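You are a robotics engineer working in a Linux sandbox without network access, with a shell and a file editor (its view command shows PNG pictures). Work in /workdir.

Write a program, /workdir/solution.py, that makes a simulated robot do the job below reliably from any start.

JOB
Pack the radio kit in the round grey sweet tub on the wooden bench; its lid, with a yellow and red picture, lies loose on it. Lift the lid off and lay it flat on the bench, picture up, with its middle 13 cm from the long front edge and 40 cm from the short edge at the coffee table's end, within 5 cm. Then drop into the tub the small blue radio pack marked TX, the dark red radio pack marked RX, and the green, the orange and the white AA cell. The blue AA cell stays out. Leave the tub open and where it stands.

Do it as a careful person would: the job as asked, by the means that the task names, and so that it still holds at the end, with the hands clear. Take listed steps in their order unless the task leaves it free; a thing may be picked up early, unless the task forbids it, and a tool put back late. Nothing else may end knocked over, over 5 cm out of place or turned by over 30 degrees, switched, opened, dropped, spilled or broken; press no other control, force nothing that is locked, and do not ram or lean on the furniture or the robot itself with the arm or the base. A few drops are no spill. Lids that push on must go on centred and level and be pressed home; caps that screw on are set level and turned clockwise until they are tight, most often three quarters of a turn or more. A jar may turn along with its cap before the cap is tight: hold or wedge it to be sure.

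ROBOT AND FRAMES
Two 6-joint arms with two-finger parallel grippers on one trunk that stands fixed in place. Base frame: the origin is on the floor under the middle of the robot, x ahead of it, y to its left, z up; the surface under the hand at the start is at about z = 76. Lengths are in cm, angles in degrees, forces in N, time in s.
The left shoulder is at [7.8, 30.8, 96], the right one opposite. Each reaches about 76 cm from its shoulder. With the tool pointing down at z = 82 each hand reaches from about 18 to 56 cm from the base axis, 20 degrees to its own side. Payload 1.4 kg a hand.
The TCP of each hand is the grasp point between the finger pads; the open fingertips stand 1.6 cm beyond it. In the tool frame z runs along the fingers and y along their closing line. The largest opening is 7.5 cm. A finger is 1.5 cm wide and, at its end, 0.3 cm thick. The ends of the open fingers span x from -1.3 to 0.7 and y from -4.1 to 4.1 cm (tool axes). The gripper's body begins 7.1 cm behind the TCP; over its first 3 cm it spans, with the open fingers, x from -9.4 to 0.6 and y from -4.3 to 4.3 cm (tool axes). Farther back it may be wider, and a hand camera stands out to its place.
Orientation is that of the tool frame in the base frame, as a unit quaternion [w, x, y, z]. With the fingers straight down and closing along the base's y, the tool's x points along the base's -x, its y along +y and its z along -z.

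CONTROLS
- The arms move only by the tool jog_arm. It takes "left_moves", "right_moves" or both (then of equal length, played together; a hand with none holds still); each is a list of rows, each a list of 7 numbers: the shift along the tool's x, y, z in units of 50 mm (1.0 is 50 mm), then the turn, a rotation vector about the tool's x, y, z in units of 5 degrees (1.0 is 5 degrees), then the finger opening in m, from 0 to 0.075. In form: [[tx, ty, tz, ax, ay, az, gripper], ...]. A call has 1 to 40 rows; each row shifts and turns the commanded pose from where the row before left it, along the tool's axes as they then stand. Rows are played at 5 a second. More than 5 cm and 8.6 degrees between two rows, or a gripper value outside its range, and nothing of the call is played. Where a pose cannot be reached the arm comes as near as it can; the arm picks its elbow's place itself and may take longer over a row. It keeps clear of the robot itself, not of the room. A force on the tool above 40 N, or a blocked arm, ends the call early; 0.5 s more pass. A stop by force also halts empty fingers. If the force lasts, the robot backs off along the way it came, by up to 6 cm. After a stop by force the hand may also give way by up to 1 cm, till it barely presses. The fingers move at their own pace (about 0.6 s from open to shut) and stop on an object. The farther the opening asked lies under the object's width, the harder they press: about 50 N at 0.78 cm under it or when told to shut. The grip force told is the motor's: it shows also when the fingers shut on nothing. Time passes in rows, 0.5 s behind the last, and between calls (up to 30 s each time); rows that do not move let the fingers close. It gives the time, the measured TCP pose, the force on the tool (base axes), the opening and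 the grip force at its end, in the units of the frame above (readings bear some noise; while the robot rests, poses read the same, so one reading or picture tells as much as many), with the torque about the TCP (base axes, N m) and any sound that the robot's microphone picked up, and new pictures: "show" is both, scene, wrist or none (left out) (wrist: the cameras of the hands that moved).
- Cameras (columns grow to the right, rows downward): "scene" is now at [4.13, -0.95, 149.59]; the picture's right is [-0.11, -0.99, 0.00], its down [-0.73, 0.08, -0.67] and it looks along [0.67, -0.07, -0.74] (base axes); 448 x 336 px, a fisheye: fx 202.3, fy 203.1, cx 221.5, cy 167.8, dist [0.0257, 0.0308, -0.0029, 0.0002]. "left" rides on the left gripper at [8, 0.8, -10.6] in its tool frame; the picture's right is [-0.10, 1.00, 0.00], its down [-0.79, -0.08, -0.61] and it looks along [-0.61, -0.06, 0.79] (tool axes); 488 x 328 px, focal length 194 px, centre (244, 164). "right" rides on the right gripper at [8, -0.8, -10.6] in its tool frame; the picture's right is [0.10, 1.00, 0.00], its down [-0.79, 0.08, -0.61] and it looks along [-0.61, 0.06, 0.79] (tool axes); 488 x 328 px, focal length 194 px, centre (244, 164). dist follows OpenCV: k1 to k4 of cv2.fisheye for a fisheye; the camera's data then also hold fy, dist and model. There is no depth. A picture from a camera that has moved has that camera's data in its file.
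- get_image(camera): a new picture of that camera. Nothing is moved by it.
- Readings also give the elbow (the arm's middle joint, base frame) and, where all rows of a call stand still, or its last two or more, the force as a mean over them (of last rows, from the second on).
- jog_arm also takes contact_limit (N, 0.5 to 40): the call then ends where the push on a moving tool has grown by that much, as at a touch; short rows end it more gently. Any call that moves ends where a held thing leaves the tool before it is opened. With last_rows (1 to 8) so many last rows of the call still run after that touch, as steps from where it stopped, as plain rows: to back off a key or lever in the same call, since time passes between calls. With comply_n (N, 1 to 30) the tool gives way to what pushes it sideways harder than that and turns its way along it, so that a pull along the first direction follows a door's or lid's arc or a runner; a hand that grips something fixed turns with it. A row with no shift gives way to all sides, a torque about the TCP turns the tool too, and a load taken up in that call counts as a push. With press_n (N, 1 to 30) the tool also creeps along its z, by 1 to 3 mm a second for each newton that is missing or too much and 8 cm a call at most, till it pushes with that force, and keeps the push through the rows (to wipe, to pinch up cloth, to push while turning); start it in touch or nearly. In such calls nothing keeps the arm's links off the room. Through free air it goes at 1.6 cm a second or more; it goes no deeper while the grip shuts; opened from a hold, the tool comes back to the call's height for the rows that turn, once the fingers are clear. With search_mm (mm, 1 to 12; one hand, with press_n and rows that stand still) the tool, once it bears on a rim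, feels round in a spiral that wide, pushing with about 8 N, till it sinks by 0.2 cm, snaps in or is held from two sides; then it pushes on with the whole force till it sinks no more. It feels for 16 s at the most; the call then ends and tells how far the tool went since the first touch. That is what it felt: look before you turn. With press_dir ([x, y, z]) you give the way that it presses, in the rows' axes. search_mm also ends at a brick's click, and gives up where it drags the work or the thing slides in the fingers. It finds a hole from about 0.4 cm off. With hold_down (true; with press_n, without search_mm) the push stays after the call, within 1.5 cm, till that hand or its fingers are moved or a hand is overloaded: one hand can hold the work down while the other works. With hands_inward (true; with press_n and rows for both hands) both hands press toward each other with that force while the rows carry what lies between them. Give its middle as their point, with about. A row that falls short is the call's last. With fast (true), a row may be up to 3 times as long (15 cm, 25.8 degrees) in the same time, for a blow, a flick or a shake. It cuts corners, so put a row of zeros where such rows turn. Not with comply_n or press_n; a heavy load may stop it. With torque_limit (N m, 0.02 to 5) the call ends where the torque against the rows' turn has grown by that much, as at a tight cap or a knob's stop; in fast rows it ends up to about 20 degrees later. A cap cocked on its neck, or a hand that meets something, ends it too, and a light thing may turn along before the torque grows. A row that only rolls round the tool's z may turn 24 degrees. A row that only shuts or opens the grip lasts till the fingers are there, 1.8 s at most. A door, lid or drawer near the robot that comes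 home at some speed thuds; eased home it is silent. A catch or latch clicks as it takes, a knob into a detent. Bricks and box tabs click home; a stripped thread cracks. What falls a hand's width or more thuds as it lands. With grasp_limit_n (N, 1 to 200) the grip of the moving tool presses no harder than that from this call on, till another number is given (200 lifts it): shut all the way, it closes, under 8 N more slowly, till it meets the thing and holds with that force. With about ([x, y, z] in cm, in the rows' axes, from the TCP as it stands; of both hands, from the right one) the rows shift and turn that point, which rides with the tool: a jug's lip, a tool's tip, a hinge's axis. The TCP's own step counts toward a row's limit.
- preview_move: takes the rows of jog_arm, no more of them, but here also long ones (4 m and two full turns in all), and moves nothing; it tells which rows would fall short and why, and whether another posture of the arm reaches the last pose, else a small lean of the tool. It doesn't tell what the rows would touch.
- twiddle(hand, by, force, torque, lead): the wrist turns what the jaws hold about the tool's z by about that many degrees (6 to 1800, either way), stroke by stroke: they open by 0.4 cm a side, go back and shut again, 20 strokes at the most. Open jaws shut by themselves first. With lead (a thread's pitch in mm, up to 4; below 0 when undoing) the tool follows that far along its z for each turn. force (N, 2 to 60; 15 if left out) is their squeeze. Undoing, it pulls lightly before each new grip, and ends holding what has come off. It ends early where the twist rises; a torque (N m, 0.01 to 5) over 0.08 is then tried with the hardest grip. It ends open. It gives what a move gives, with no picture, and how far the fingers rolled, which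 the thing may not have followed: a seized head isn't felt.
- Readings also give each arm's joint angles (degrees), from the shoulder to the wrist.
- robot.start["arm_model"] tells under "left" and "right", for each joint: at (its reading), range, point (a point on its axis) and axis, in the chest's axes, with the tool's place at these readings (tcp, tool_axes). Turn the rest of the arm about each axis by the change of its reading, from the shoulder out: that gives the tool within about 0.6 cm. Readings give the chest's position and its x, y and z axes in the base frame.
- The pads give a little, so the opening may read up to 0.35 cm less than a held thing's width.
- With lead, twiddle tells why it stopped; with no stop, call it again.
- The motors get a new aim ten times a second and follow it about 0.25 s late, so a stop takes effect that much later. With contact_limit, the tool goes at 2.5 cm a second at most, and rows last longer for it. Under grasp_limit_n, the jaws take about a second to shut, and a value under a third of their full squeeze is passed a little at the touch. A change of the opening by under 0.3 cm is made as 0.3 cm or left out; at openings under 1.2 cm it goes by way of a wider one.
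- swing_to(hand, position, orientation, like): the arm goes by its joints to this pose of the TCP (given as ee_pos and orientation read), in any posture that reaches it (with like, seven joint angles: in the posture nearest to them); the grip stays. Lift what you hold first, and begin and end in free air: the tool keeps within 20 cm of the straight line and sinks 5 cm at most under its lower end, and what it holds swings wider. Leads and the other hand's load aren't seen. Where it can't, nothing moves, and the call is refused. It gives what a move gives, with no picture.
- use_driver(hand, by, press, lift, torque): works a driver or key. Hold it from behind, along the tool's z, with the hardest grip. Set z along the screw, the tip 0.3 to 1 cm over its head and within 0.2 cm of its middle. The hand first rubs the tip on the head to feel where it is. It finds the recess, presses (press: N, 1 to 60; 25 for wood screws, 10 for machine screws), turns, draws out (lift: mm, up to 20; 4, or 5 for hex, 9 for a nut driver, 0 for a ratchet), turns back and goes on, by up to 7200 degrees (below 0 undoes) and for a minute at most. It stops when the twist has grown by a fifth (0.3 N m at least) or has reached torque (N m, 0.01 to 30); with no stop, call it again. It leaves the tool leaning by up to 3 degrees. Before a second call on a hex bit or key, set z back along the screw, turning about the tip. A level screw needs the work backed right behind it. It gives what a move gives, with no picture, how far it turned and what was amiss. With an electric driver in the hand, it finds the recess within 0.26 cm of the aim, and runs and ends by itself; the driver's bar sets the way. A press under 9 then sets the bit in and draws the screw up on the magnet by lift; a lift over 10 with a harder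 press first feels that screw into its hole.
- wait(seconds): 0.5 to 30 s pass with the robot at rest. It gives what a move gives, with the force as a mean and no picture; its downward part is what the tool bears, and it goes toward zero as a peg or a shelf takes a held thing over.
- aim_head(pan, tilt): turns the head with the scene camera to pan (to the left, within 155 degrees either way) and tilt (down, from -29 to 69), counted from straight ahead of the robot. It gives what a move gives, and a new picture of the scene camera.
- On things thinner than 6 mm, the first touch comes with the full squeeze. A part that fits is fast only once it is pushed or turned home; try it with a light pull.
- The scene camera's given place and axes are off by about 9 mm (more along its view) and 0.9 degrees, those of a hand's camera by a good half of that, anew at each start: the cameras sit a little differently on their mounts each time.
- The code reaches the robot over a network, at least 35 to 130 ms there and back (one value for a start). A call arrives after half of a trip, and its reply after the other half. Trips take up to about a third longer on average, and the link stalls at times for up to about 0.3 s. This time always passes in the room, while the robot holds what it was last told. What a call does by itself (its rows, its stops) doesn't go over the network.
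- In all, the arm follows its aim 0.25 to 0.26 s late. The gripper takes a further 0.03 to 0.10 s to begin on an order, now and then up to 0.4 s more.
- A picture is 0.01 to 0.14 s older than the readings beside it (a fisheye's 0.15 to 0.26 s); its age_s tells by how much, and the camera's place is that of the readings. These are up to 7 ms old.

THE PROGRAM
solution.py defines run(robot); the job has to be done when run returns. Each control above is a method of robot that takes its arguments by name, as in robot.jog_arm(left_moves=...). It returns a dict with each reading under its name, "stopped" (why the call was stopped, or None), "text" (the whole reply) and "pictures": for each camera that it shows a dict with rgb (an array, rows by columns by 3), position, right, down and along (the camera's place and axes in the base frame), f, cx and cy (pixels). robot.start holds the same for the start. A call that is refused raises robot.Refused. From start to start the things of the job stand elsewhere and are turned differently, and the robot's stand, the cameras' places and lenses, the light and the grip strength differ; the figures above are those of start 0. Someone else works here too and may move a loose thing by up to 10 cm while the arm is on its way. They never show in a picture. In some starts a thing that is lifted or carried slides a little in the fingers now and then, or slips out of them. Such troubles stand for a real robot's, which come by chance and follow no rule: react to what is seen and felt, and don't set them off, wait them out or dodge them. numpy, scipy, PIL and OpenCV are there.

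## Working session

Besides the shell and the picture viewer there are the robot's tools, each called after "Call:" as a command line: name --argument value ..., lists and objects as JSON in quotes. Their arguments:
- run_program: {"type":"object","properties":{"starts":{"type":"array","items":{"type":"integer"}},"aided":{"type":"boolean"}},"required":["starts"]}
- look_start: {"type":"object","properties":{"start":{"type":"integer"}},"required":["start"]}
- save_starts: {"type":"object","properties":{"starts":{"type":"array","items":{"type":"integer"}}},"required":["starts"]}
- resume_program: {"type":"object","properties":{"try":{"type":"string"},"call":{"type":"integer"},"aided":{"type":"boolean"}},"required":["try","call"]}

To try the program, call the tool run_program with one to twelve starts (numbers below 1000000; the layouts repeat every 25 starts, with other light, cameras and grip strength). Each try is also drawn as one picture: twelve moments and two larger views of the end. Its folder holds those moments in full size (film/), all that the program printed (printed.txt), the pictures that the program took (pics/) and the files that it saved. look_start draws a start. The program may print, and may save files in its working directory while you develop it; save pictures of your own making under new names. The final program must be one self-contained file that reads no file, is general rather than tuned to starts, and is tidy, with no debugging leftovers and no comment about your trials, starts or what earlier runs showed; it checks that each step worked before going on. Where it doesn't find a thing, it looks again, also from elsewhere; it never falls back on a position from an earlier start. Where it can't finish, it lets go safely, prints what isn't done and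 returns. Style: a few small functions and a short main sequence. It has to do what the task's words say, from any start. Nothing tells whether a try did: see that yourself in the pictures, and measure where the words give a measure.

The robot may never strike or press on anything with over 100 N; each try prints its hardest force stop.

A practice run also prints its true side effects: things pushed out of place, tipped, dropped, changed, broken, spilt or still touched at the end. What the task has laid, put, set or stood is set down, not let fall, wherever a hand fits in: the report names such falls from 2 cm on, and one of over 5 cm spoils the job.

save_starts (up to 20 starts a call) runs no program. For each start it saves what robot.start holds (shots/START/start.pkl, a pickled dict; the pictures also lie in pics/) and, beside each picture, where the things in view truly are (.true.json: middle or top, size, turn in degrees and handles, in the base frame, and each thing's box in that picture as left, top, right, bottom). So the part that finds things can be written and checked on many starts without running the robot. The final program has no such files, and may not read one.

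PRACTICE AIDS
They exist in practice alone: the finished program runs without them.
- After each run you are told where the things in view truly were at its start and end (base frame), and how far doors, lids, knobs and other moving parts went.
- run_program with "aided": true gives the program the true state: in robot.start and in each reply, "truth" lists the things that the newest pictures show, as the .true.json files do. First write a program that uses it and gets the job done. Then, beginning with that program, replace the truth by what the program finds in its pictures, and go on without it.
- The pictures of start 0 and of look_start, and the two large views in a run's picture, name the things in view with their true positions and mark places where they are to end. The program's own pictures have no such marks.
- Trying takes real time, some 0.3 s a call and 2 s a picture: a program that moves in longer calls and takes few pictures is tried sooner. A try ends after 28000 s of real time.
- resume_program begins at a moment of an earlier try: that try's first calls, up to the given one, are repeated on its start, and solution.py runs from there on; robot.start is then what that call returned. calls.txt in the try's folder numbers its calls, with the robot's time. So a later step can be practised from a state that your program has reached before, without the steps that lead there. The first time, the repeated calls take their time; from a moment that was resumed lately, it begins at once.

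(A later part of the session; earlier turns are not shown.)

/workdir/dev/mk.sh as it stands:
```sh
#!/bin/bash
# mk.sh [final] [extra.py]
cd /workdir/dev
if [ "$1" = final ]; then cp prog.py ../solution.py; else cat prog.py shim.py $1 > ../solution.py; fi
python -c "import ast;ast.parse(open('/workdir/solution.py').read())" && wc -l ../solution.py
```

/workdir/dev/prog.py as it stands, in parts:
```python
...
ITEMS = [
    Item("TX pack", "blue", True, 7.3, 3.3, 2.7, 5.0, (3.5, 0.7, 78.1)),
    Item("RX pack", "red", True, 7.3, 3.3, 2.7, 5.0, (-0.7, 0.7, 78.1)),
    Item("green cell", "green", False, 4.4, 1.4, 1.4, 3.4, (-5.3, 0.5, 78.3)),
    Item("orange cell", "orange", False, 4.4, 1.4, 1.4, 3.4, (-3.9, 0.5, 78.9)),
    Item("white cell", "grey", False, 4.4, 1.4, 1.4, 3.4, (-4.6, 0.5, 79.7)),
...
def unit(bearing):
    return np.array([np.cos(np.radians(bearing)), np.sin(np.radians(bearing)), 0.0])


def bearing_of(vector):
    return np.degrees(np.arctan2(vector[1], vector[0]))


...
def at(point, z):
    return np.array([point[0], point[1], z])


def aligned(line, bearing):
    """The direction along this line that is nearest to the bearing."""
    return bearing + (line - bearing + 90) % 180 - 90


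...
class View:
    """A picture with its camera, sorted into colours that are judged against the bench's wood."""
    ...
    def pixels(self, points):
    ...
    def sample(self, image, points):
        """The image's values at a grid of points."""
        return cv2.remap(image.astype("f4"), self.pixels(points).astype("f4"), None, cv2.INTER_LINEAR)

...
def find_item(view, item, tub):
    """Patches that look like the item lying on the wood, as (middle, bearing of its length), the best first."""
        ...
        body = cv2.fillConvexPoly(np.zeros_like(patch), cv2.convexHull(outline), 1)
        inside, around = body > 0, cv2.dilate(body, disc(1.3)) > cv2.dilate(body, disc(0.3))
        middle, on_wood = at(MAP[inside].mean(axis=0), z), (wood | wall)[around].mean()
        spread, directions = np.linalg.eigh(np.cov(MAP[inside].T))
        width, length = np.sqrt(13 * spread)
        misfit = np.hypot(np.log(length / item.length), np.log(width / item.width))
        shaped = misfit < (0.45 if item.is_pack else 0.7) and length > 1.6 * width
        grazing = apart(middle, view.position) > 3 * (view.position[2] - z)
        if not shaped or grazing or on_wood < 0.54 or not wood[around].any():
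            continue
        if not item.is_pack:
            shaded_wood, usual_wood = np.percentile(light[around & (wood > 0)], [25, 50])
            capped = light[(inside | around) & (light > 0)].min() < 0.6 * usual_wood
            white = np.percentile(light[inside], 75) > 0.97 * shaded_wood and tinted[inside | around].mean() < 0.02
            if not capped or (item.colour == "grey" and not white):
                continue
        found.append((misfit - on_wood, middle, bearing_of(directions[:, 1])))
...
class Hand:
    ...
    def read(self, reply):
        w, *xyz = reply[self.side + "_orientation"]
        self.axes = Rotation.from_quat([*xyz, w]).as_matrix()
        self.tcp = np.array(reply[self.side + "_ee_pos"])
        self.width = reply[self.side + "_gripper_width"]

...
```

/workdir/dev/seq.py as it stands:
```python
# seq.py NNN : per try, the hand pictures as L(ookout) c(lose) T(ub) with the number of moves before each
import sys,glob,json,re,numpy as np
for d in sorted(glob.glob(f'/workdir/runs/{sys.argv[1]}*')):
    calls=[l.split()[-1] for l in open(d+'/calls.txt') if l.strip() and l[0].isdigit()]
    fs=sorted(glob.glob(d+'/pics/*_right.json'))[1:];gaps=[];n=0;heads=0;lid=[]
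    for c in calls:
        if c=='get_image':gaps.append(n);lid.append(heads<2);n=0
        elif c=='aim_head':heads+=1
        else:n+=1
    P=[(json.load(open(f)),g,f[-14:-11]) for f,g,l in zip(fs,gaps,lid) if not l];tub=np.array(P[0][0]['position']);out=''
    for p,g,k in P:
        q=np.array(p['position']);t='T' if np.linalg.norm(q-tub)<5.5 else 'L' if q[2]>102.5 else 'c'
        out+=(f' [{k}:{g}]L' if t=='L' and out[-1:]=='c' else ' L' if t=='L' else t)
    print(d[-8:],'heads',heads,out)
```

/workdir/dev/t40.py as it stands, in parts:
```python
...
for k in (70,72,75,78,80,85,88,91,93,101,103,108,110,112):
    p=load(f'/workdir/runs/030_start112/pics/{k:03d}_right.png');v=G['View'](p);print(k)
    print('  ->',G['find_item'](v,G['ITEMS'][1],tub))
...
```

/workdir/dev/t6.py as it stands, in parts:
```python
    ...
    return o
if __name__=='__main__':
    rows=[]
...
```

```bash
cd /workdir/dev && python seq.py 031; for s in 107 110 111; do echo "#### $s"; awk '/===== RX/,/===== green/' ../runs/031_start$s/trace.txt | grep -v "mv look\|fit_rim" | cut -c1-200; done; grep -h '!!' ../runs/0[12]*/trace.txt | cut -c1-140 | sed 's/^ *[0-9]* *//' | sed 's/[0-9.]\+/N/g' | sort | uniq -c | sort -rn | head
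```

```text
start107 heads 3 T LcccTT LcccTT LcccTT LcccTT LcccTT
start110 heads 3 T LcccTT LcccTT LcccTT LcccTT LcccTT
start111 heads 3 T LcccTT Lcc [077:2]Lcc [087:3]LcccTT LcccTT LcccTT LcccTT
#### 107
 57 ===== RX pack
 58   mv locate x1 [ 33.37 -23.84  96.91] err [ 0.37  0.16 -0.09] w 0.0 F [3.0, 1.8, 0.0]  
 59 find_item [(([ 42.46, -10.96]), 4)] | true [43.5, -12.0, 77.3] 0 t90
 60   mv close_in x1 [ 38.24 -11.56  89.18] err [-0.13 -0.31  0.55] w 5.05 F [1.8, -0.4, 1.9]  
 61 find_item [(([ 42.74, -11.46]), 2)] | true [43.5, -12.0, 77.3] 0 t90
 62   mv close_in x1 [ 40.11 -11.38  84.4 ] err [-0.07  0.18  0.  ] w 5.05 F [-0.5, 0.0, 1.2]  
 63 find_item [(([ 42.85, -11.79]), 3)] | true [43.5, -12.0, 77.3] 0 t90
 64   mv close_in x1 [ 41.24 -11.93  81.87] err [ 0.03 -0.05  0.01] w 5.05 F [-1.1, 0.0, 1.3]  
 65 find_item [(([ 42.66, -11.78]), 7)] | true [43.5, -12.0, 77.3] 0 t90
 65 pack_middle shift 0.0
 66   mv grasp x1 [ 42.06 -11.98  78.44] err [-0.21 -0.16 -0.  ] w 5.05 F [-2.3, -0.9, 1.6]  
 67   mv grasp x1 [ 42.19 -11.9   78.37] err [ 0.13  0.08 -0.07] w 3.27 F [0.6, 0.2, 0.9]  held [-1.1 -0.2  1.4] t90
 69   mv rise x2 [ 42.22 -11.92  87.98] err [ 0.03 -0.02 -0.02] w 3.27 F [0.7, 0.0, -2.7]  held [-0.9 -0.1  1.5] t90
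 69 grasp True | true [43.6, -11.9, 86.9] 4 t90
 73   mv put_in x2 [42.68  4.27 85.01] err [0.08 0.22 0.01] w 3.27 F [0.9, 1.8, 0.8]  held [-0.8 -0.   1.6] t89
 74   mv set_down x1 [42.82  4.2  82.56] err [0.22 0.15 0.56] w 3.27 F [-0.3, 0.0, -0.1]  held [-0.8 -0.1  1.5] t90
 75   mv set_down x1 [42.7   4.04 79.1 ] err [ 0.1  -0.01 -0.13] w 3.27 F [-4.1, -4.6, 0.7]  held [-0.8 -0.1  1.6] t89
 76   mv set_down x1 [42.78  4.1  79.11] err [0.08 0.06 0.01] w 4.36 F [0.9, 1.6, 0.8]  
 78   mv rise x2 [42.95  4.14 88.37] err [0.17 0.04 0.37] w 4.36 F [5.1, 4.4, -0.5]  
 78 put_in None
 80 shows_in_tub True | true [43.7, 4.8, 77.7] 39 t90
 80 packed True | true [43.7, 4.8, 77.7] 39 t90
 80 ===== green cell
#### 110
 54 ===== RX pack
 55   mv locate x1 [ 33.1  -24.03  96.92] err [ 0.1  -0.03 -0.08] w 0.0 F [1.3, 0.3, -1.3]  
 56 find_item [(([ 43.94, -16.13]), 4)] | true [43.5, -17.0, 77.3] 0 t90
 57   mv close_in x1 [ 39.95 -16.48  89.35] err [ 0.11 -0.08  0.72] w 5.02 F [-1.6, -0.8, 1.2]  
 58 find_item [(([ 44.17, -15.99]), 4)] | true [43.5, -17.0, 77.3] 0 t90
 59   mv close_in x1 [ 41.64 -16.02  84.55] err [0.03 0.13 0.15] w 5.02 F [-0.7, -0.1, 1.4]  
 60 find_item [(([ 44.07, -16.29]), 2)] | true [43.5, -17.0, 77.3] 0 t90
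 61   mv close_in x1 [ 42.41 -16.35  81.77] err [-0.01 -0.   -0.09] w 5.02 F [-0.9, 0.4, 2.3]  
 62 find_item [(([ 44.11, -16.35]), 1)] | true [43.5, -17.0, 77.3] 0 t90
 62 pack_middle shift 0.1
 64   mv grasp x2 [ 43.91 -16.31  78.57] err [0.35 0.04 0.13] w 5.02 F [2.5, 1.9, 0.6]  
 65   mv grasp x1 [ 43.93 -16.29  78.52] err [ 0.02  0.02 -0.05] w 3.27 F [-1.8, -0.1, 0.4]  held [ 0.8 -0.6  0.9] t90
 67   mv rise x2 [ 43.9  -16.29  88.01] err [-0.03  0.    0.01] w 3.27 F [0.0, 0.3, -2.5]  held [ 0.8 -0.6  1.1] t90
 67 grasp True | true [43.5, -16.9, 86.7] 0 t90
 70   mv put_in x1 [42.01  0.21 85.15] err [-0.34  0.05  0.15] w 3.27 F [-3.8, -3.5, 0.8]  held [ 1.4 -0.9  1. ] t89
 71   mv set_down x1 [42.63  0.57 82.26] err [0.28 0.41 0.26] w 3.27 F [-0.6, 0.2, 0.7]  held [ 1.5 -0.9  1. ] t93
 72   mv set_down x1 [42.4   0.17 79.3 ] err [0.05 0.01 0.07] w 3.27 F [-1.1, 0.6, 2.3]  held [ 1.4 -0.9  1. ] t92
 73   mv set_down x1 [42.41  0.15 79.3 ] err [ 0.01 -0.02  0.  ] w 4.35 F [-0.9, -0.2, 2.0]  
 75   mv rise x2 [42.5   0.22 88.11] err [0.09 0.07 0.11] w 4.35 F [-1.3, -0.6, -1.4]  
 75 put_in None
 77 shows_in_tub True | true [42.2, -1.3, 77.7] 39 t90
 77 packed True | true [42.2, -1.3, 77.7] 39 t90
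 77 ===== green cell
#### 111
 54 ===== RX pack
 55   mv locate x1 [ 33.44 -23.97  97.01] err [0.44 0.03 0.01] w 0.0 F [3.8, 1.2, 1.5]  
 56 find_item [(([ 45.46, -13.39]), 0)] | true [48.5, -12.0, 77.3] 0 t90
 57   mv close_in x1 [ 41.1 -13.4  89.3] err [-0.26 -0.03  0.67] w 5.0 F [-1.3, -0.5, 1.7]  
 58 find_item [(([ 45.89, -12.84]), -2)] | true [48.5, -12.0, 77.3] 0 t90
 59   mv close_in x1 [ 42.93 -12.79  84.07] err [-0.39 -0.05 -0.33] w 5.0 F [-2.7, -1.4, 1.1]  
 60 find_item [] | true [48.5, -12.0, 77.3] 0 t90
 61   mv rise x1 [ 42.92 -12.8   87.16] err [-0.01 -0.01 -0.84] w 5.0 F [0.6, 0.2, -2.5]  
 62   mv locate x1 [ 43.9  -30.14  94.94] err [-0.1  -0.14  0.94] w 1.01 F [0.2, 1.3, 0.6]  held [-4.1 18.3 17.6] t90
 63 find_item [(([ 47.08, -11.69]), -4)] | true [48.5, -12.0, 77.3] 0 t90
 64   mv close_in x1 [ 43.07 -11.1   89.03] err [0.08 0.28 0.4 ] w 5.06 F [-0.9, -0.8, 1.7]  
 65 find_item [(([ 46.26, -12.87]), -2)] | true [48.5, -12.0, 77.3] 0 t90
 66   mv close_in x1 [ 43.74 -12.79  84.41] err [ 0.04 -0.    0.01] w 5.06 F [0.0, 0.3, 1.8]  
 67 find_item [] | true [48.5, -12.0, 77.3] 0 t90
 69   mv rise x2 [ 43.68 -12.86  88.04] err [-0.06 -0.07  0.04] w 5.06 F [-1.2, -0.5, -1.7]  
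 70   mv locate x1 [ 42.13 -12.22  95.01] err [ 0.13 -0.22  1.01] w 1.04 F [1.2, -0.9, 1.0]  held [-5.4 -2.6 17.9] t90
 71 find_item [(([ 45.93, -13.08]), -2)] | true [48.5, -12.0, 77.3] 0 t90
 72   mv close_in x1 [ 41.86 -12.7   88.03] err [ 0.03  0.21 -0.6 ] w 4.99 F [4.9, 3.2, -0.4]  
 73 find_item [(([ 46.16, -12.82]), -3)] | true [48.5, -12.0, 77.3] 0 t90
 75   mv close_in x2 [ 43.48 -12.7   84.22] err [-0.11 -0.03 -0.18] w 4.99 F [-0.6, -0.4, 0.9]  
 76 find_item [(([ 46.15, -12.91]), -4)] | true [48.5, -12.0, 77.3] 0 t90
 77   mv close_in x1 [ 44.52 -12.89  82.01] err [ 0.   -0.11  0.15] w 4.99 F [-2.2, 0.3, 0.1]  
 78 find_item [(([ 46.65, -12.83]), 1)] | true [48.5, -12.0, 77.3] 0 t90
 78 pack_middle shift 0.0
 79   mv grasp x1 [ 46.08 -13.07  78.32] err [-0.17 -0.24 -0.12] w 4.99 F [-3.3, -1.2, 1.1]  
 80   mv grasp x1 [ 46.17 -13.01  78.23] err [ 0.09  0.06 -0.09] w 3.26 F [-3.0, -1.6, 0.8]  held [-2.   0.8  1.6] t90
 82   mv rise x2 [ 46.18 -13.04  88.04] err [ 0.01 -0.03  0.04] w 3.26 F [-0.8, -0.7, -2.5]  held [-2.   0.8  1.7] t90
 82 grasp True | true [48.6, -12.2, 87.1] 3 t90
 85   mv put_in x1 [47.77  2.73 84.91] err [-0.27  0.1  -0.09] w 3.26 F [-7.0, -5.3, -1.0]  held [-2.4  1.1  1.9] t90
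 86   mv set_down x1 [48.33  3.03 82.42] err [0.29 0.4  0.42] w 3.26 F [0.8, 0.8, 1.1]  held [-2.5  1.2  1.9] t91
 87   mv set_down x1 [48.02  2.6  79.22] err [-0.02 -0.03 -0.01] w 3.26 F [-1.3, -0.1, 0.2]  held [-2.5  1.1  2. ] t90
 88   mv set_down x1 [48.04  2.6  79.21] err [ 0.02  0.   -0.01] w 4.36 F [-5.1, -2.0, 1.1]  
 90   mv rise x2 [48.14  2.63 88.39] err [0.1  0.03 0.39] w 4.36 F [1.8, 0.9, -1.7]  
 90 put_in None
 92 shows_in_tub True | true [49.7, 5.1, 77.7] 42 t90
 92 packed True | true [49.7, 5.1, 77.7] 42 t90
 92 ===== green cell
     33 !! INJECT drop at [ N -N  N]
     24 !! INJECT drop at [N -N N]
     21 !!  [('heard', 'thud')]
     16 !! INJECT drop at [N  N N]
     15 !! INJECT at wall
     12 !! stopped in row N (right hand): the held thing left the tool; the commanded pose is now the measured one 
     10 !! stopped in row N (right hand): the force on the tool changed by as much as was asked; the commanded pose now lies on the row's lin
      6 !!  [('right hand out of reach, approached as far as the arm can', "row N (row N: the arm would meet the robot's body; short by N c
      5 !! INJECT drop at [N N N]
      4 !! INJECT drop at [N -N N ]
```

```bash
cd /workdir/runs && for s in 107 110 111; do echo "## $s"; awk 'NR>=58 && NR<=100' 030_start$s/calls.txt | tr '\n' ';'; echo; done; cat ../dev/drops.py | head -30
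```

```text
## 107
58 92.9 s jog_arm;59 93.0 s get_image;60 95.0 s jog_arm;61 95.0 s get_image;62 96.5 s jog_arm;63 96.6 s get_image;64 98.0 s jog_arm;65 98.1 s get_image;66 100.1 s jog_arm;67 101.9 s jog_arm;68 104.8 s jog_arm;69 105.7 s jog_arm;70 107.9 s jog_arm;71 108.0 s get_image;72 110.0 s jog_arm;73 110.0 s get_image;74 111.5 s jog_arm;75 111.5 s get_image;76 113.0 s jog_arm;77 114.0 s jog_arm;78 114.0 s get_image;79 116.3 s jog_arm;80 118.2 s jog_arm;81 120.0 s jog_arm;82 121.0 s jog_arm;83 123.1 s jog_arm;84 123.2 s get_image;85 124.9 s jog_arm;86 126.6 s jog_arm;87 128.6 s jog_arm;88 129.8 s jog_arm;89 131.6 s jog_arm;90 132.5 s jog_arm;91 133.7 s jog_arm;92 133.7 s get_image;93 136.7 s jog_arm;94 136.8 s get_image;95 138.8 s jog_arm;96 138.9 s get_image;97 140.5 s jog_arm;98 140.6 s get_image;99 142.2 s jog_arm;100 142.3 s get_image;
## 110
58 96.3 s get_image;59 97.8 s jog_arm;60 98.0 s get_image;61 99.5 s jog_arm;62 99.6 s get_image;63 102.0 s jog_arm;64 103.8 s jog_arm;65 107.0 s jog_arm;66 108.1 s jog_arm;67 110.1 s jog_arm;68 110.4 s get_image;69 112.5 s jog_arm;70 112.8 s get_image;71 114.4 s jog_arm;72 114.7 s get_image;73 116.2 s jog_arm;74 117.2 s jog_arm;75 117.4 s get_image;76 118.5 s jog_arm;77 119.7 s jog_arm;78 120.0 s get_image;79 122.4 s jog_arm;80 123.8 s jog_arm;81 126.0 s jog_arm;82 128.2 s jog_arm;83 129.2 s jog_arm;84 131.9 s jog_arm;85 132.0 s get_image;86 135.2 s jog_arm;87 135.3 s get_image;88 136.9 s jog_arm;89 137.9 s jog_arm;90 138.0 s get_image;91 139.5 s jog_arm;92 139.7 s get_image;93 142.2 s jog_arm;94 143.4 s jog_arm;95 145.7 s jog_arm;96 147.7 s jog_arm;97 148.8 s jog_arm;98 151.5 s jog_arm;99 151.6 s get_image;100 153.4 s jog_arm;
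## 111
58 91.2 s get_image;59 92.7 s jog_arm;60 92.7 s get_image;61 94.0 s jog_arm;62 96.6 s jog_arm;63 96.7 s get_image;64 98.9 s jog_arm;65 99.0 s get_image;66 100.4 s jog_arm;67 100.5 s get_image;68 101.9 s jog_arm;69 102.0 s get_image;70 104.4 s jog_arm;71 106.2 s jog_arm;72 108.2 s jog_arm;73 109.2 s jog_arm;74 111.0 s jog_arm;75 111.0 s get_image;76 112.7 s jog_arm;77 112.7 s get_image;78 114.2 s jog_arm;79 114.2 s get_image;80 115.6 s jog_arm;81 115.7 s get_image;82 117.9 s jog_arm;83 119.7 s jog_arm;84 121.0 s jog_arm;85 122.6 s jog_arm;86 123.8 s jog_arm;87 126.5 s jog_arm;88 126.5 s get_image;89 129.4 s jog_arm;90 129.4 s get_image;91 130.9 s jog_arm;92 131.0 s get_image;93 132.4 s jog_arm;94 132.4 s get_image;95 134.7 s jog_arm;96 136.9 s jog_arm;97 138.8 s jog_arm;98 141.6 s jog_arm;99 141.6 s get_image;100 143.3 s jog_arm;
import sys,glob,re,numpy as np
for d in sorted(glob.glob(f'/workdir/runs/{sys.argv[1]}*')):
    tr=open(d+'/trace.txt').read();print(d.split('/')[-1])
    for sec in tr.split('=====')[1:]:
        L=sec.split('\n');name=L[0];k=next((i for i,l in enumerate(L) if 'INJECT' in l),None)
        if k is None: print('  ',name,'no drop');continue
        R=L[k:];tub=np.array(eval(re.search(r'fit_rim.*true (\[.*?\])',sec)[1])) if 'fit_rim' in sec else np.zeros(3)
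        f=next((l for l in R if 'find_item' in l or 'packed' in l));m=re.search(r'true (\[.*?\]) (.*)',f);p=np.array(eval(m[1]))
        ev=[l[:3].strip()+':'+' '.join(l[3:].split()[:2]) for l in R[1:] if re.search(r'FAIL|!!|grasp (True|False)|packed|shows_in',l)]
        print('  ',name,'fell at r=%.1f az=%.0f z=%.1f'%(np.hypot(*(p-tub)[:2]),np.degrees(np.arctan2(*(p-tub)[1::-1])),p[2]),m[2],'| lookouts',sum('mv locate' in l for l in R),'from',f[:3],ev)
```

```bash
cd /workdir && cat > solution.py <<'E'
def run(robot):
    r = robot.start
    print({k: r[k] for k in r if k.startswith('right_') and 'elbow' not in k and 'joint' not in k or k in ('t', 'stopped', 'heard')})
    print([t for t in r.get('truth', []) if 'radio rec' in t['name']])
    r = robot.get_image(camera='right')
    print([t for t in r.get('truth', []) if 'radio rec' in t['name']])
E
```

```text
(no output)
```

Call:
resume_program --try "030_start107" --call 67 --aided true

```text
start 107: the program ran to its end; ended at 102 s after 1 calls; force stops 0; side effects: radio rx is still touched; picture: runs/032_start107/film.png
truly, at the start (base frame, cm): sweet tub lid middle [40.7, 4.0, 81.3], turned -90.0 degrees; green AA cell middle [28.6, -18.1, 76.7], turned -37.0 degrees; sweet tub middle [43.0, 5.0, 78.5], turned -90.0 degrees; orange AA cell middle [43.2, -24.9, 76.7], turned 134.0 degrees; white AA cell middle [37.5, -33.3, 76.7], turned 106.0 degrees; radio receiver middle [43.5, -12.0, 77.3], turned -90.0 degrees; radio transmitter middle [31.5, -12.0, 77.3], turned -90.0 degrees; radio transmitter power button middle [28.4, -12.0, 78.7], slid to -0.0 (shut 0.0, open 0.2); copy button middle [57.4, -17.1, 79.9], slid to -0.0 (shut 0.0, open 0.2); cable test button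 middle [58.6, 42.0, 80.5], slid to -0.0 (shut 0.0, open 0.2); backup drive power switch middle [59.6, -14.2, 80.0], turned to -12.0 degrees (shut -12.0, open 12.0); erase button middle [59.4, -7.3, 80.5], slid to -0.0 (shut 0.0, open 0.2); card backup drive middle [59.5, -17.5, 77.8], turned -101.0 degrees; stop button middle [59.0, -4.7, 80.5], slid to -0.0 (shut 0.0, open 0.2); tone generator power switch middle [58.4, 26.7, 80.4], turned to -12.0 degrees (shut -12.0, open 12.0); red memory card middle [61.3, -17.9, 79.5], turned -101.0 degrees
truly, at the end (base frame, cm): sweet tub lid middle [40.6, 29.4, 76.2], turned -88.0 degrees; green AA cell middle [28.6, -18.1, 76.7], turned -37.0 degrees; sweet tub middle [43.0, 5.0, 78.5], turned -90.0 degrees; orange AA cell middle [43.2, -24.9, 76.7], turned 134.0 degrees; white AA cell middle [37.5, -33.3, 76.7], turned 106.0 degrees; radio receiver middle [43.5, -11.8, 77.4], turned -85.0 degrees; radio transmitter middle [40.2, 7.1, 77.7], turned -49.0 degrees; radio receiver power button middle [40.4, -12.1, 78.7], slid to -0.0 (shut 0.0, open 0.2); copy button middle [57.4, -17.1, 79.9], slid to -0.0 (shut 0.0, open 0.2); backup drive power switch middle [59.6, -14.2, 80.0], turned to -12.0 degrees (shut -12.0, open 12.0); erase button middle [59.4, -7.3, 80.5], slid to -0.0 (shut 0.0, open 0.2); card backup drive middle [59.5, -17.5, 77.8], turned -101.0 degrees; stop button middle [59.0, -4.7, 80.5], slid to -0.0 (shut 0.0, open 0.2); record button middle [58.6, -2.1, 80.5], slid to -0.0 (shut 0.0, open 0.2); red memory card middle [61.3, -17.9, 79.5], turned -101.0 degrees; recorder power switch middle [58.3, 0.6, 80.6], turned to -12.0 degrees (shut -12.0, open 12.0)
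truly, parts that move: radio transmitter power button slides from 0 (shut) to 2 (open) mm: -0 at the start, -0 to -0 on the way, -0 at the end; copy button slides from 0 (shut) to 2 (open) mm: -0 at the start, -0 to -0 on the way, -0 at the end; cable test button slides from 0 (shut) to 2 (open) mm: -0 at the start, -0 to -0 on the way, -0 at the end; backup drive power switch turns from -12 (shut) to 12 (open) degrees: -12 at the start, -12 to -12 on the way, -12 at the end; erase button slides from 0 (shut) to 2 (open) mm: -0 at the start, -0 to -0 on the way, -0 at the end; stop button slides from 0 (shut) to 2 (open) mm: -0 at the start, -0 to -0 on the way, -0 at the end; tone generator power switch turns from -12 (shut) to 12 (open) degrees: -12 at the start, -12 to -12 on the way, -12 at the end; record button slides from 0 (shut) to 2 (open) mm: -0 at the start, -0 to -0 on the way, -0 at the end
{'stopped': None, 't': 101.9, 'right_ee_pos': [42.12, -11.86, 78.32], 'right_orientation': [0.168, -0.068, 0.983, 0.009], 'right_ft_force': [0.6, -0.3, 1.1], 'right_mean force': [-0.16, 0.38, 0.87], 'right_ft_torque': [-0.05, 0.08, 0.0], 'right_gripper_width': 3.27, 'right_gripper_force': 24.7}
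[{'name': 'radio receiver', 'centre': [43.5, -11.8, 77.4], 'size': [3.3, 2.7, 9.4], 'yaw': -85.0, 'tilt': 90, 'foot_top_z': [76.0, 78.8]}]
[{'name': 'radio receiver', 'centre': [43.5, -11.8, 77.4], 'size': [3.3, 2.7, 9.4], 'yaw': -85.0, 'tilt': 90, 'foot_top_z': [76.0, 78.8]}, {'name': 'radio receiver power button', 'centre': [40.4, -12.1, 78.7], 'handles': [[40.4, -12.1, 78.9]], 'moves': 'slides', 'axis': [0.0, -0.02, -1.0], 'now': -0.0, 'shut_open': [0.0, 0.2]}]
```

Call:
resume_program --try "030_start107" --call 68 --aided true

```text
start 107: the program ran to its end; ended at 104 s after 1 calls; force stops 0; side effects: radio rx is still touched; picture: runs/033_start107/film.png
truly, at the start (base frame, cm): sweet tub lid middle [40.7, 4.0, 81.3], turned -90.0 degrees; green AA cell middle [28.6, -18.1, 76.7], turned -37.0 degrees; sweet tub middle [43.0, 5.0, 78.5], turned -90.0 degrees; orange AA cell middle [43.2, -24.9, 76.7], turned 134.0 degrees; white AA cell middle [37.5, -33.3, 76.7], turned 106.0 degrees; radio receiver middle [43.5, -12.0, 77.3], turned -90.0 degrees; radio transmitter middle [31.5, -12.0, 77.3], turned -90.0 degrees; radio transmitter power button middle [28.4, -12.0, 78.7], slid to -0.0 (shut 0.0, open 0.2); copy button middle [57.4, -17.1, 79.9], slid to -0.0 (shut 0.0, open 0.2); cable test button middle [58.6, 42.0, 80.5], slid to -0.0 (shut 0.0, open 0.2); backup drive power switch middle [59.6, -14.2, 80.0], turned to -12.0 degrees (shut -12.0, open 12.0); erase button middle [59.4, -7.3, 80.5], slid to -0.0 (shut 0.0, open 0.2); card backup drive middle [59.5, -17.5, 77.8], turned -101.0 degrees; stop button middle [59.0, -4.7, 80.5], slid to -0.0 (shut 0.0, open 0.2); tone generator power switch middle [58.4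, 26.7, 80.4], turned to -12.0 degrees (shut -12.0, open 12.0); red memory card middle [61.3, -17.9, 79.5], turned -101.0 degrees
truly, at the end (base frame, cm): sweet tub lid middle [40.6, 29.4, 76.2], turned -88.0 degrees; green AA cell middle [28.6, -18.1, 76.7], turned -37.0 degrees; sweet tub middle [43.0, 5.0, 78.5], turned -90.0 degrees; orange AA cell middle [43.2, -24.9, 76.7], turned 134.0 degrees; white AA cell middle [37.5, -33.3, 76.7], turned 106.0 degrees; radio receiver middle [43.2, -12.0, 85.4], turned -85.0 degrees; radio transmitter middle [40.2, 7.1, 77.7], turned -49.0 degrees; radio receiver power button middle [40.1, -12.2, 86.9], slid to -0.0 (shut 0.0, open 0.2); radio transmitter power button middle [37.8, 5.1, 79.1], slid to -0.0 (shut 0.0, open 0.2); erase button middle [59.4, -7.3, 80.5], slid to -0.0 (shut 0.0, open 0.2); card backup drive middle [59.5, -17.5, 77.8], turned -101.0 degrees; field recorder middle [62.2, -3.0, 78.1], turned -82.0 degrees; blue memory card middle [66.8, -5.2, 80.1], turned -82.0 degrees; cell test button middle [62.0, -31.4, 78.5], slid to -0.0 (shut 0.0, open 0.2); cell tester middle [63.5, -29.5, 77.6], turned -80.0 degrees; level meter power button middle [61.1, 12.8, 79.1], slid to -0.0 (shut 0.0, open 0.2)
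truly, parts that move: radio transmitter power button slides from 0 (shut) to 2 (open) mm: -0 at the start, -0 to -0 on the way, -0 at the end; copy button slides from 0 (shut) to 2 (open) mm: -0 at the start, -0 to -0 on the way, -0 at the end; cable test button slides from 0 (shut) to 2 (open) mm: -0 at the start, -0 to -0 on the way, -0 at the end; backup drive power switch turns from -12 (shut) to 12 (open) degrees: -12 at the start, -12 to -12 on the way, -12 at the end; erase button slides from 0 (shut) to 2 (open) mm: -0 at the start, -0 to -0 on the way, -0 at the end; stop button slides from 0 (shut) to 2 (open) mm: -0 at the start, -0 to -0 on the way, -0 at the end; tone generator power switch turns from -12 (shut) to 12 (open) degrees: -12 at the start, -12 to -12 on the way, -12 at the end; radio receiver power button slides from 0 (shut) to 2 (open) mm: -0 at the start, -0 to -0 on the way, -0 at the end
{'stopped': None, 't': 103.7, 'right_ee_pos': [41.88, -12.09, 86.81], 'right_orientation': [0.157, -0.069, 0.985, 0.006], 'right_ft_force': [0.2, 1.4, -3.1], 'right_ft_torque': [0.04, -0.09, -0.03], 'right_gripper_width': 3.23, 'right_gripper_force': 24.1}
[{'name': 'radio receiver', 'centre': [43.2, -12.0, 85.4], 'size': [3.3, 2.7, 9.4], 'yaw': -85.0, 'tilt': 89, 'foot_top_z': [84.0, 86.9]}, {'name': 'radio receiver power button', 'centre': [40.1, -12.2, 86.9], 'handles': [[40.1, -12.2, 87.0]], 'moves': 'slides', 'axis': [-0.02, -0.03, -1.0], 'now': -0.0, 'shut_open': [0.0, 0.2]}]
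[{'name': 'radio receiver', 'centre': [43.2, -12.0, 85.4], 'size': [3.3, 2.7, 9.4], 'yaw': -85.0, 'tilt': 89, 'foot_top_z': [84.0, 86.9]}, {'name': 'radio receiver power button', 'centre': [40.1, -12.2, 86.9], 'handles': [[40.1, -12.2, 87.0]], 'moves': 'slides', 'axis': [-0.02, -0.03, -1.0], 'now': -0.0, 'shut_open': [0.0, 0.2]}]
```

```bash
cd /workdir/dev && ./mk.sh final && cat > t41.py <<'E'
import sys,glob,json,cv2,numpy as np
import prog as P
def load(r,k):
    f=f'/workdir/runs/030_start{r}/pics/{k:03d}_right.png'
    p=json.load(open(f[:-3]+'json'));p['rgb']=cv2.imread(f)[...,::-1].copy();return p
ims=[]
for r,k,z in ((108,73,78.0),(108,81,78.0),(107,73,78),(111,92,78),(110,105,78.2),(110,85,78.2),(107,88,78.2),(111,114,77.65),(107,96,77.65),(110,113,77.65)):
    p=load(r,k);v=P.View(p);c=P.find_item(v,P.ITEMS[1],np.array([43,5,81.]))
    c=[x for x in c if x[0][0]<60]
    if not c: print(r,k,'none');continue
    m,b=c[0];b=P.aligned(b,P.bearing_of(m-v.position));a=P.unit(b);s=P.unit(b+90)
    g=np.indices((560,280)).transpose(1,2,0)*0.025-[7,3.5]
    pts=P.at(m,z)+g[...,:1]*a+g[...,1:]*s
    im=np.clip(v.sample(p['rgb'],pts)*1.5,0,255).astype('u1')[...,::-1].copy()
    for y in range(0,560,40):cv2.line(im,(0,y),(14,y),(255,0,0))
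    cv2.line(im,(0,280),(280,280),(0,255,0));cv2.putText(im,f'{r} {k}',(20,14),0,.5,(0,0,255));ims.append(im)
while len(ims)%5:ims.append(ims[0]*0)
cv2.imwrite('/tmp/m1.png',np.vstack([np.hstack(ims[k:k+5]) for k in range(0,len(ims),5)]))
E
python t41.py
```

```text
727 ../solution.py
111 114 none
```

View /tmp/m1.png

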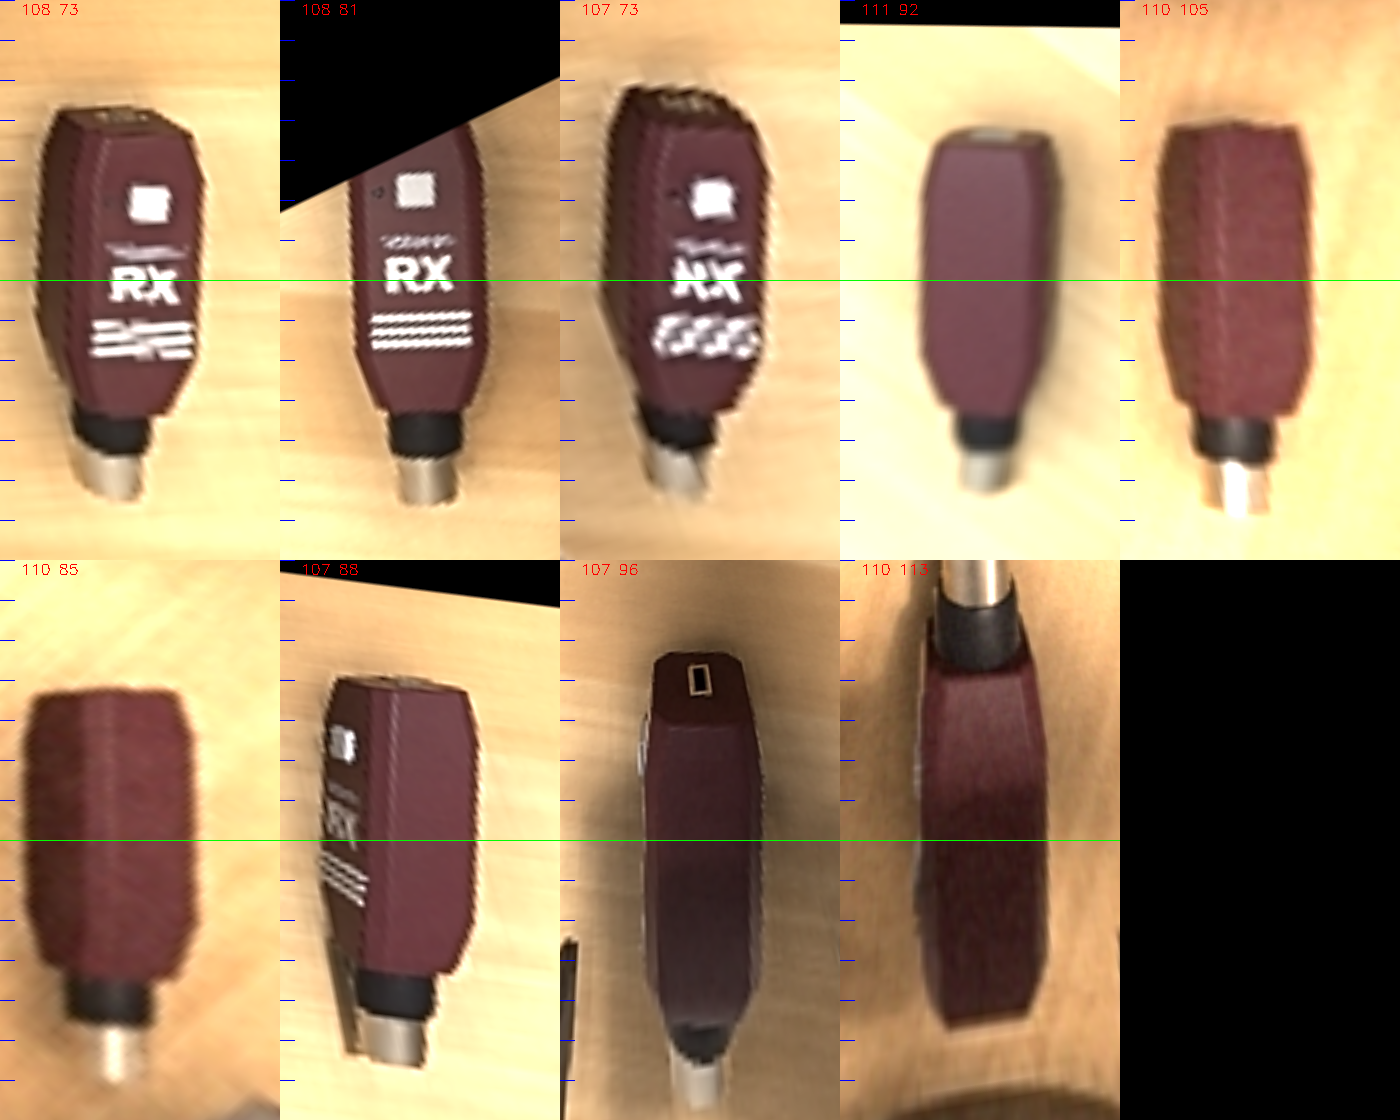

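```bash
cd /workdir/dev && ls -d ../runs/*/log.pkl | wc -l; du -ch ../runs/*/log.pkl | tail -1; nproc; free -g | head -2; ls -d ../runs/*/log.pkl | cut -d/ -f3 | cut -c1-3 | uniq -c | tr '\n' ' '; cat > reg.py <<'E'
# reg.py module : find_item over all logged views with truth
import sys,glob,pickle,importlib,numpy as np,cv2
from multiprocessing import Pool
cv2.setNumThreads(1)
NAMES=['radio transmitter','radio receiver','green AA cell','orange AA cell','white AA cell']
def one(a):
    mod,f=a;P=importlib.import_module(mod);out=[]
    for n,caller,cur,pic,tcp,axes,T in pickle.load(open(f,'rb')):
        if caller not in('close_in','locate') or 'sweet tub' not in T:continue
        k=[i.name for i in P.ITEMS].index(cur);it=P.ITEMS[k]
        if NAMES[k] not in T:continue
        t=np.array(T[NAMES[k]]['centre']);tub=P.at(T['sweet tub']['centre'],81.);v=P.View(pic)
        c=P.find_item(v,it,tub)
        px=v.pixels(t[None])[0]
        out.append(dict(f=f.split('/')[-2],n=n,caller=caller,k=k,t=t,tub=tub,tcp=tcp,px=px,c=c,T=T[NAMES[k]],lid=T.get('sweet tub lid',{}).get('centre')))
    return out
if __name__=='__main__':
    fs=[f for f in sorted(glob.glob('/workdir/runs/*/log.pkl')) if f.split('/')[-2][:3]>='010']
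    with Pool() as p:R=sum(p.map(one,[(sys.argv[1],f) for f in fs],1),[])
    pickle.dump(R,open(f'/tmp/reg_{sys.argv[1]}.pkl','wb'));print(len(R))
E
time python reg.py prog_v7
```

```text
109
1.6G	total
2
               total        used        free      shared  buff/cache   available
Mem:               3           0           3           0           0           3
      1 007       5 008       2 009       4 010       8 012      10 013      12 014       6 015       4 016       4 017       3 018       8 019       5 020       4 021       3 022       6 023       6 024      10 025       1 027       4 028       3 031 2057
real	1m22.448s
user	2m18.000s
sys	0m23.921s
```

```bash
cd /workdir/dev && cat > regsum.py <<'E'
import sys,pickle,numpy as np,collections
np.set_printoptions(precision=1,suppress=True,linewidth=200)
def summ(mod,verbose):
    R=pickle.load(open(f'/tmp/reg_{mod}.pkl','rb'));S=collections.defaultdict(lambda:np.zeros(4,int));miss=[];fp=[]
    for r in R:
        t,tub=r['t'],r['tub'];d=lambda a,b:np.hypot(*(np.array(a)[:2]-np.array(b)[:2]))
        free=t[2]<78.2 and t[2]>76 and d(t,tub)>8.5
        inview=60<r['px'][0]<430 and 25<r['px'][1]<170
        hit=any(d(c[0],t)<5 for c in r['c'])
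        x0=tub[0]-18-5
        false=[c for c in r['c'] if d(c[0],t)>=5 and d(c[0],tub)>7 and x0<c[0][0]<x0+42 and -80<c[0][1]<60 and (r['lid'] is None or d(c[0],r['lid'])>12)]
        key=(r['k'],r['caller'])
        if free and inview and (r['caller']=='locate' or d(t,r['tcp'])<7):
            S[key]+=[1,hit,0,0]
            if not hit and r['caller']=='close_in':miss.append((r['f'],r['n'],r['k'],t,r['px']))
        S[key]+=[0,0,1,len(false)>0]
        if false:fp.append((r['f'],r['n'],r['k'],r['caller'],[c[0][:2] for c in false],t))
    for k in sorted(S):print(mod,k,'hit %d/%d'%(S[k][1],S[k][0]),'false in %d/%d'%(S[k][3],S[k][2]))
    if verbose:
        for m in miss:print('miss',*m)
        for m in fp:print('fp',*m)
    pickle.dump((miss,fp),open('/tmp/miss.pkl','wb'))
for m in sys.argv[1:]:
    if m!='-v':summ(m,'-v' in sys.argv)
E
python regsum.py prog_v7 -v
```

```text
prog_v7 (0, 'close_in') hit 283/283 false in 0/288
prog_v7 (0, 'locate') hit 93/94 false in 2/138
prog_v7 (1, 'close_in') hit 319/327 false in 2/343
prog_v7 (1, 'locate') hit 82/92 false in 0/152
prog_v7 (2, 'close_in') hit 269/269 false in 1/271
prog_v7 (2, 'locate') hit 86/86 false in 0/93
prog_v7 (3, 'close_in') hit 266/266 false in 5/278
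prog_v7 (3, 'locate') hit 71/72 false in 0/93
prog_v7 (4, 'close_in') hit 281/281 false in 18/288
prog_v7 (4, 'locate') hit 97/98 false in 19/113
miss 014_start52 59 1 [ 48.5 -12.   77.3] [252.5 139.9]
miss 017_start33 106 1 [ 50.  -11.1  77.3] [246.2 148. ]
miss 018_start37 111 1 [ 47.1 -10.7  77.3] [253.  125.6]
miss 018_start37 121 1 [ 47.1 -10.7  77.3] [256.5 129.4]
miss 018_start37 133 1 [ 47.1 -10.7  77.3] [253.8 128.2]
miss 018_start37 145 1 [ 47.1 -10.7  77.3] [253.4 128.8]
miss 031_start111 60 1 [ 48.5 -12.   77.3] [245.1 139.5]
miss 031_start111 67 1 [ 48.5 -12.   77.3] [246.8 131.4]
fp 010_start26 126 4 locate [array([51.8,  4.7])] [ 43.9 -24.9  76.7]
fp 012_start29 35 0 locate [array([ 63.1, -46.5])] [ 36.5 -12.   77.3]
fp 012_start31 119 4 locate [array([57.9,  1.7])] [ 46.5 -27.5  76.7]
fp 013_start40 123 4 locate [array([56.1,  2.2])] [ 45.7 -26.1  76.7]
fp 013_start42 122 4 close_in [array([60.7, -7.1])] [ 43.  -30.4  76.7]
fp 014_start50 131 4 close_in [array([50.6,  4.7])] [ 32.5 -26.4  76.7]
fp 014_start56 121 4 locate [array([56.9,  2.2])] [ 46.5 -27.5  76.7]
fp 014_start58 140 4 close_in [array([ 59.2, -58.7])] [ 44.1 -38.5  76.7]
fp 014_start59 119 4 locate [array([55.2,  0.9])] [ 34.9 -17.1  76.7]
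fp 014_start59 121 4 close_in [array([ 27.2, -37.7])] [ 34.9 -17.1  76.7]
fp 014_start59 123 4 close_in [array([ 27.5, -34.5])] [ 34.9 -17.1  76.7]
fp 014_start59 125 4 close_in [array([ 27.8, -30.8])] [ 34.9 -17.1  76.7]
fp 014_start60 34 0 locate [array([ 60.1, -50.1])] [ 31.5 -17.   77.3]
fp 014_start60 123 4 locate [array([50.5, -0.8])] [ 31.7 -33.3  76.7]
fp 014_start60 133 4 close_in [array([ 46. , -41.1]), array([ 32.2, -59.9]), array([ 34.9, -63.2])] [ 31.7 -33.3  76.7]
fp 017_start31 183 4 locate [array([58.8,  2.3])] [ 46.5 -27.5  76.7]
fp 017_start33 179 3 close_in [array([28.2,  9.5])] [ 46.7 -17.6  76.7]
fp 017_start33 219 4 close_in [array([ 58. , -57.7])] [ 44.1 -37.9  76.7]
fp 017_start34 144 4 locate [array([56.1,  1.1])] [ 34.9 -17.1  76.7]
fp 019_start64 136 4 locate [array([56.4,  4. ])] [ 38.3 -27.2  76.7]
fp 021_start75 231 4 close_in [array([ 45.1, -43.2])] [ 32.5 -26.4  76.7]
fp 021_start76 209 4 close_in [array([ 55.7, -59.1])] [ 43.9 -24.9  76.7]
fp 021_start77 141 2 close_in [array([ 66.3, -42.5])] [ 37.8 -23.3  76.7]
fp 021_start77 215 3 close_in [array([ 58.4, -57.8])] [ 51.5 -25.7  76.7]
fp 021_start77 258 4 locate [array([55.8,  2.2])] [ 36.6 -30.2  76.7]
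fp 021_start77 271 4 locate [array([59.1,  6.9])] [ 41.3 -24.4  76.7]
fp 021_start78 262 4 close_in [array([ 63.5, -38. ])] [ 55.9 -19.8  76.7]
fp 021_start78 264 4 close_in [array([ 63.8, -38.6])] [ 55.9 -19.8  76.7]
fp 021_start78 273 4 locate [array([32.7, 17.4])] [ 50.4 -21.3  76.7]
fp 022_start75 133 1 close_in [array([42. , -6.4])] [ 40.5 -11.5  80.8]
fp 022_start75 137 1 close_in [array([39.7, -6.3])] [ 40.5 -11.5  80.8]
fp 022_start75 343 4 close_in [array([51.5,  6.6])] [41.3 -3.4 76.7]
fp 022_start75 346 4 close_in [array([ 48.6, -17.3]), array([53.3,  8.3])] [41.3 -3.4 76.7]
fp 022_start76 198 4 locate [array([51.7,  5.2])] [ 43.9 -24.9  76.7]
fp 025_start80 132 4 locate [array([52.9,  0.5])] [ 36.5 -30.1  76.7]
fp 025_start81 128 4 locate [array([56.2,  0.4])] [ 46.5 -27.5  76.7]
fp 025_start84 133 4 locate [array([54.3, -0.7])] [ 34.9 -17.1  76.7]
fp 025_start84 137 4 close_in [array([ 27., -35.])] [ 34.9 -17.1  76.7]
fp 025_start84 140 4 close_in [array([ 27.5, -31.5])] [ 34.9 -17.1  76.7]
fp 025_start86 107 3 close_in [array([ 62.9, -59.9])] [ 59.6 -31.9  76.7]
fp 025_start86 109 3 close_in [array([ 62.2, -58.7])] [ 59.6 -31.9  76.7]
fp 028_start22 140 4 locate [array([57.4, 12.8])] [ 56.6 -19.3  76.7]
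fp 028_start22 142 4 close_in [array([65.1,  4.6])] [ 56.6 -19.3  76.7]
fp 028_start22 144 4 close_in [array([65.1,  7.3])] [ 56.6 -19.3  76.7]
fp 028_start46 112 3 close_in [array([32.1,  6.3])] [ 55.8 -17.7  76.7]
fp 028_start46 134 4 locate [array([57.8,  8.5])] [ 49.2 -23.3  76.7]
fp 028_start48 131 4 locate [array([56.7,  7.9])] [ 35.2 -13.7  76.7]
```

```bash
cd /workdir/dev && cat > t42.py <<'E'
import sys,glob,json,cv2,numpy as np,pickle
np.set_printoptions(precision=2,suppress=True,linewidth=200)
def load(r,k):
    f=f'/workdir/runs/{r}/pics/{k:03d}_right.png'
    p=json.load(open(f[:-3]+'json'));p['rgb']=cv2.imread(f)[...,::-1].copy();return p
src=open('prog.py').read()
src=src.replace("        if not shaped or grazing or","        if middle[0]<60: print('    cand',middle,'L%.1f W%.1f misfit %.2f on_wood %.2f'%(length,width,misfit,on_wood),'shaped',shaped,'graz',grazing)\n        if not shaped or grazing or")
G={};exec(src,G)
try: V=pickle.load(open('hard.pkl','rb'))
except Exception:
    V=[]
    for f,n in (('014_start52',59),('017_start33',106),('018_start37',111),('018_start37',133),('031_start111',60),('031_start111',67)):
        e=next(e for e in pickle.load(open(f'/workdir/runs/{f}/log.pkl','rb')) if e[0]==n);V.append((f'{f} {n}',e[3],np.array(e[6]['sweet tub']['centre'])))
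    for r,k,t in (('030_start111',74,[48,5,81]),('030_start111',114,[48,5,81]),('030_start111',99,[48,5,81]),('030_start112',93,[48,0,81]),('030_start112',103,[48,0,81]),('030_start112',112,[48,0,81])):V.append((f'{r} {k}',load(r,k),np.array(t,float)))
    pickle.dump(V,open('hard.pkl','wb'))
ims=[]
for name,p,tub in V:
    v=G['View'](p);print(name);r=G['find_item'](v,G['ITEMS'][1],tub);print('  ->',[(x[0][:2],round(G['aligned'](x[1],0))) for x in r])
    o=np.zeros((328,488,3),'u1');o[v.masks['wood']]=(80,160,220);o[v.masks['grey']]=(160,160,160);o[v.masks['red']]=(0,0,255)
    im=cv2.resize(np.hstack([np.clip(p['rgb'][50:190,195:305,::-1]*2.0,0,255).astype('u1'),o[50:190,195:305]]),None,fx=2,fy=2,interpolation=cv2.INTER_NEAREST);cv2.putText(im,name,(3,14),0,.5,(0,0,255));ims.append(im)
cv2.imwrite('/tmp/m1.png',np.vstack([np.hstack(ims[k:k+3]) for k in range(0,12,3)]))
E
python t42.py
```

```text
014_start52 59
    cand [ 45.68 -12.49  77.35] L3.8 W2.9 misfit 0.66 on_wood 0.64 shaped False graz False
  -> []
017_start33 106
    cand [ 48.86 -12.03  77.35] L6.5 W3.1 misfit 0.12 on_wood 0.54 shaped True graz False
  -> []
018_start37 111
    cand [ 45.99 -10.94  77.35] L6.0 W3.3 misfit 0.20 on_wood 0.50 shaped True graz False
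  -> []
018_start37 133
    cand [ 45.87 -10.9   77.35] L6.0 W3.2 misfit 0.20 on_wood 0.53 shaped True graz False
  -> []
031_start111 60
    cand [ 45.47 -12.92  77.35] L4.0 W2.7 misfit 0.64 on_wood 0.66 shaped False graz False
  -> []
031_start111 67
    cand [ 45.54 -12.94  77.35] L4.3 W2.7 misfit 0.57 on_wood 0.70 shaped False graz False
  -> []
030_start111 74
    cand [ 46.72 -13.36  77.35] L5.5 W2.7 misfit 0.34 on_wood 0.81 shaped True graz False
  -> [(array([ 46.72, -13.36]), -4)]
030_start111 114
    cand [ 45.86 -21.27  77.35] L5.0 W2.6 misfit 0.46 on_wood 0.76 shaped False graz False
  -> []
030_start111 99
    cand [ 43.95 -18.63  77.35] L4.8 W2.9 misfit 0.44 on_wood 0.73 shaped True graz False
  -> [(array([ 43.95, -18.63]), 28)]
030_start112 93
    cand [ 54.03 -11.39  77.35] L6.6 W3.4 misfit 0.11 on_wood 0.50 shaped True graz False
  -> []
030_start112 103
    cand [ 53.64 -11.77  77.35] L7.0 W3.1 misfit 0.06 on_wood 0.51 shaped True graz False
  -> []
030_start112 112
    cand [ 54.03 -11.21  77.35] L7.3 W3.4 misfit 0.02 on_wood 0.52 shaped True graz False
  -> []
```

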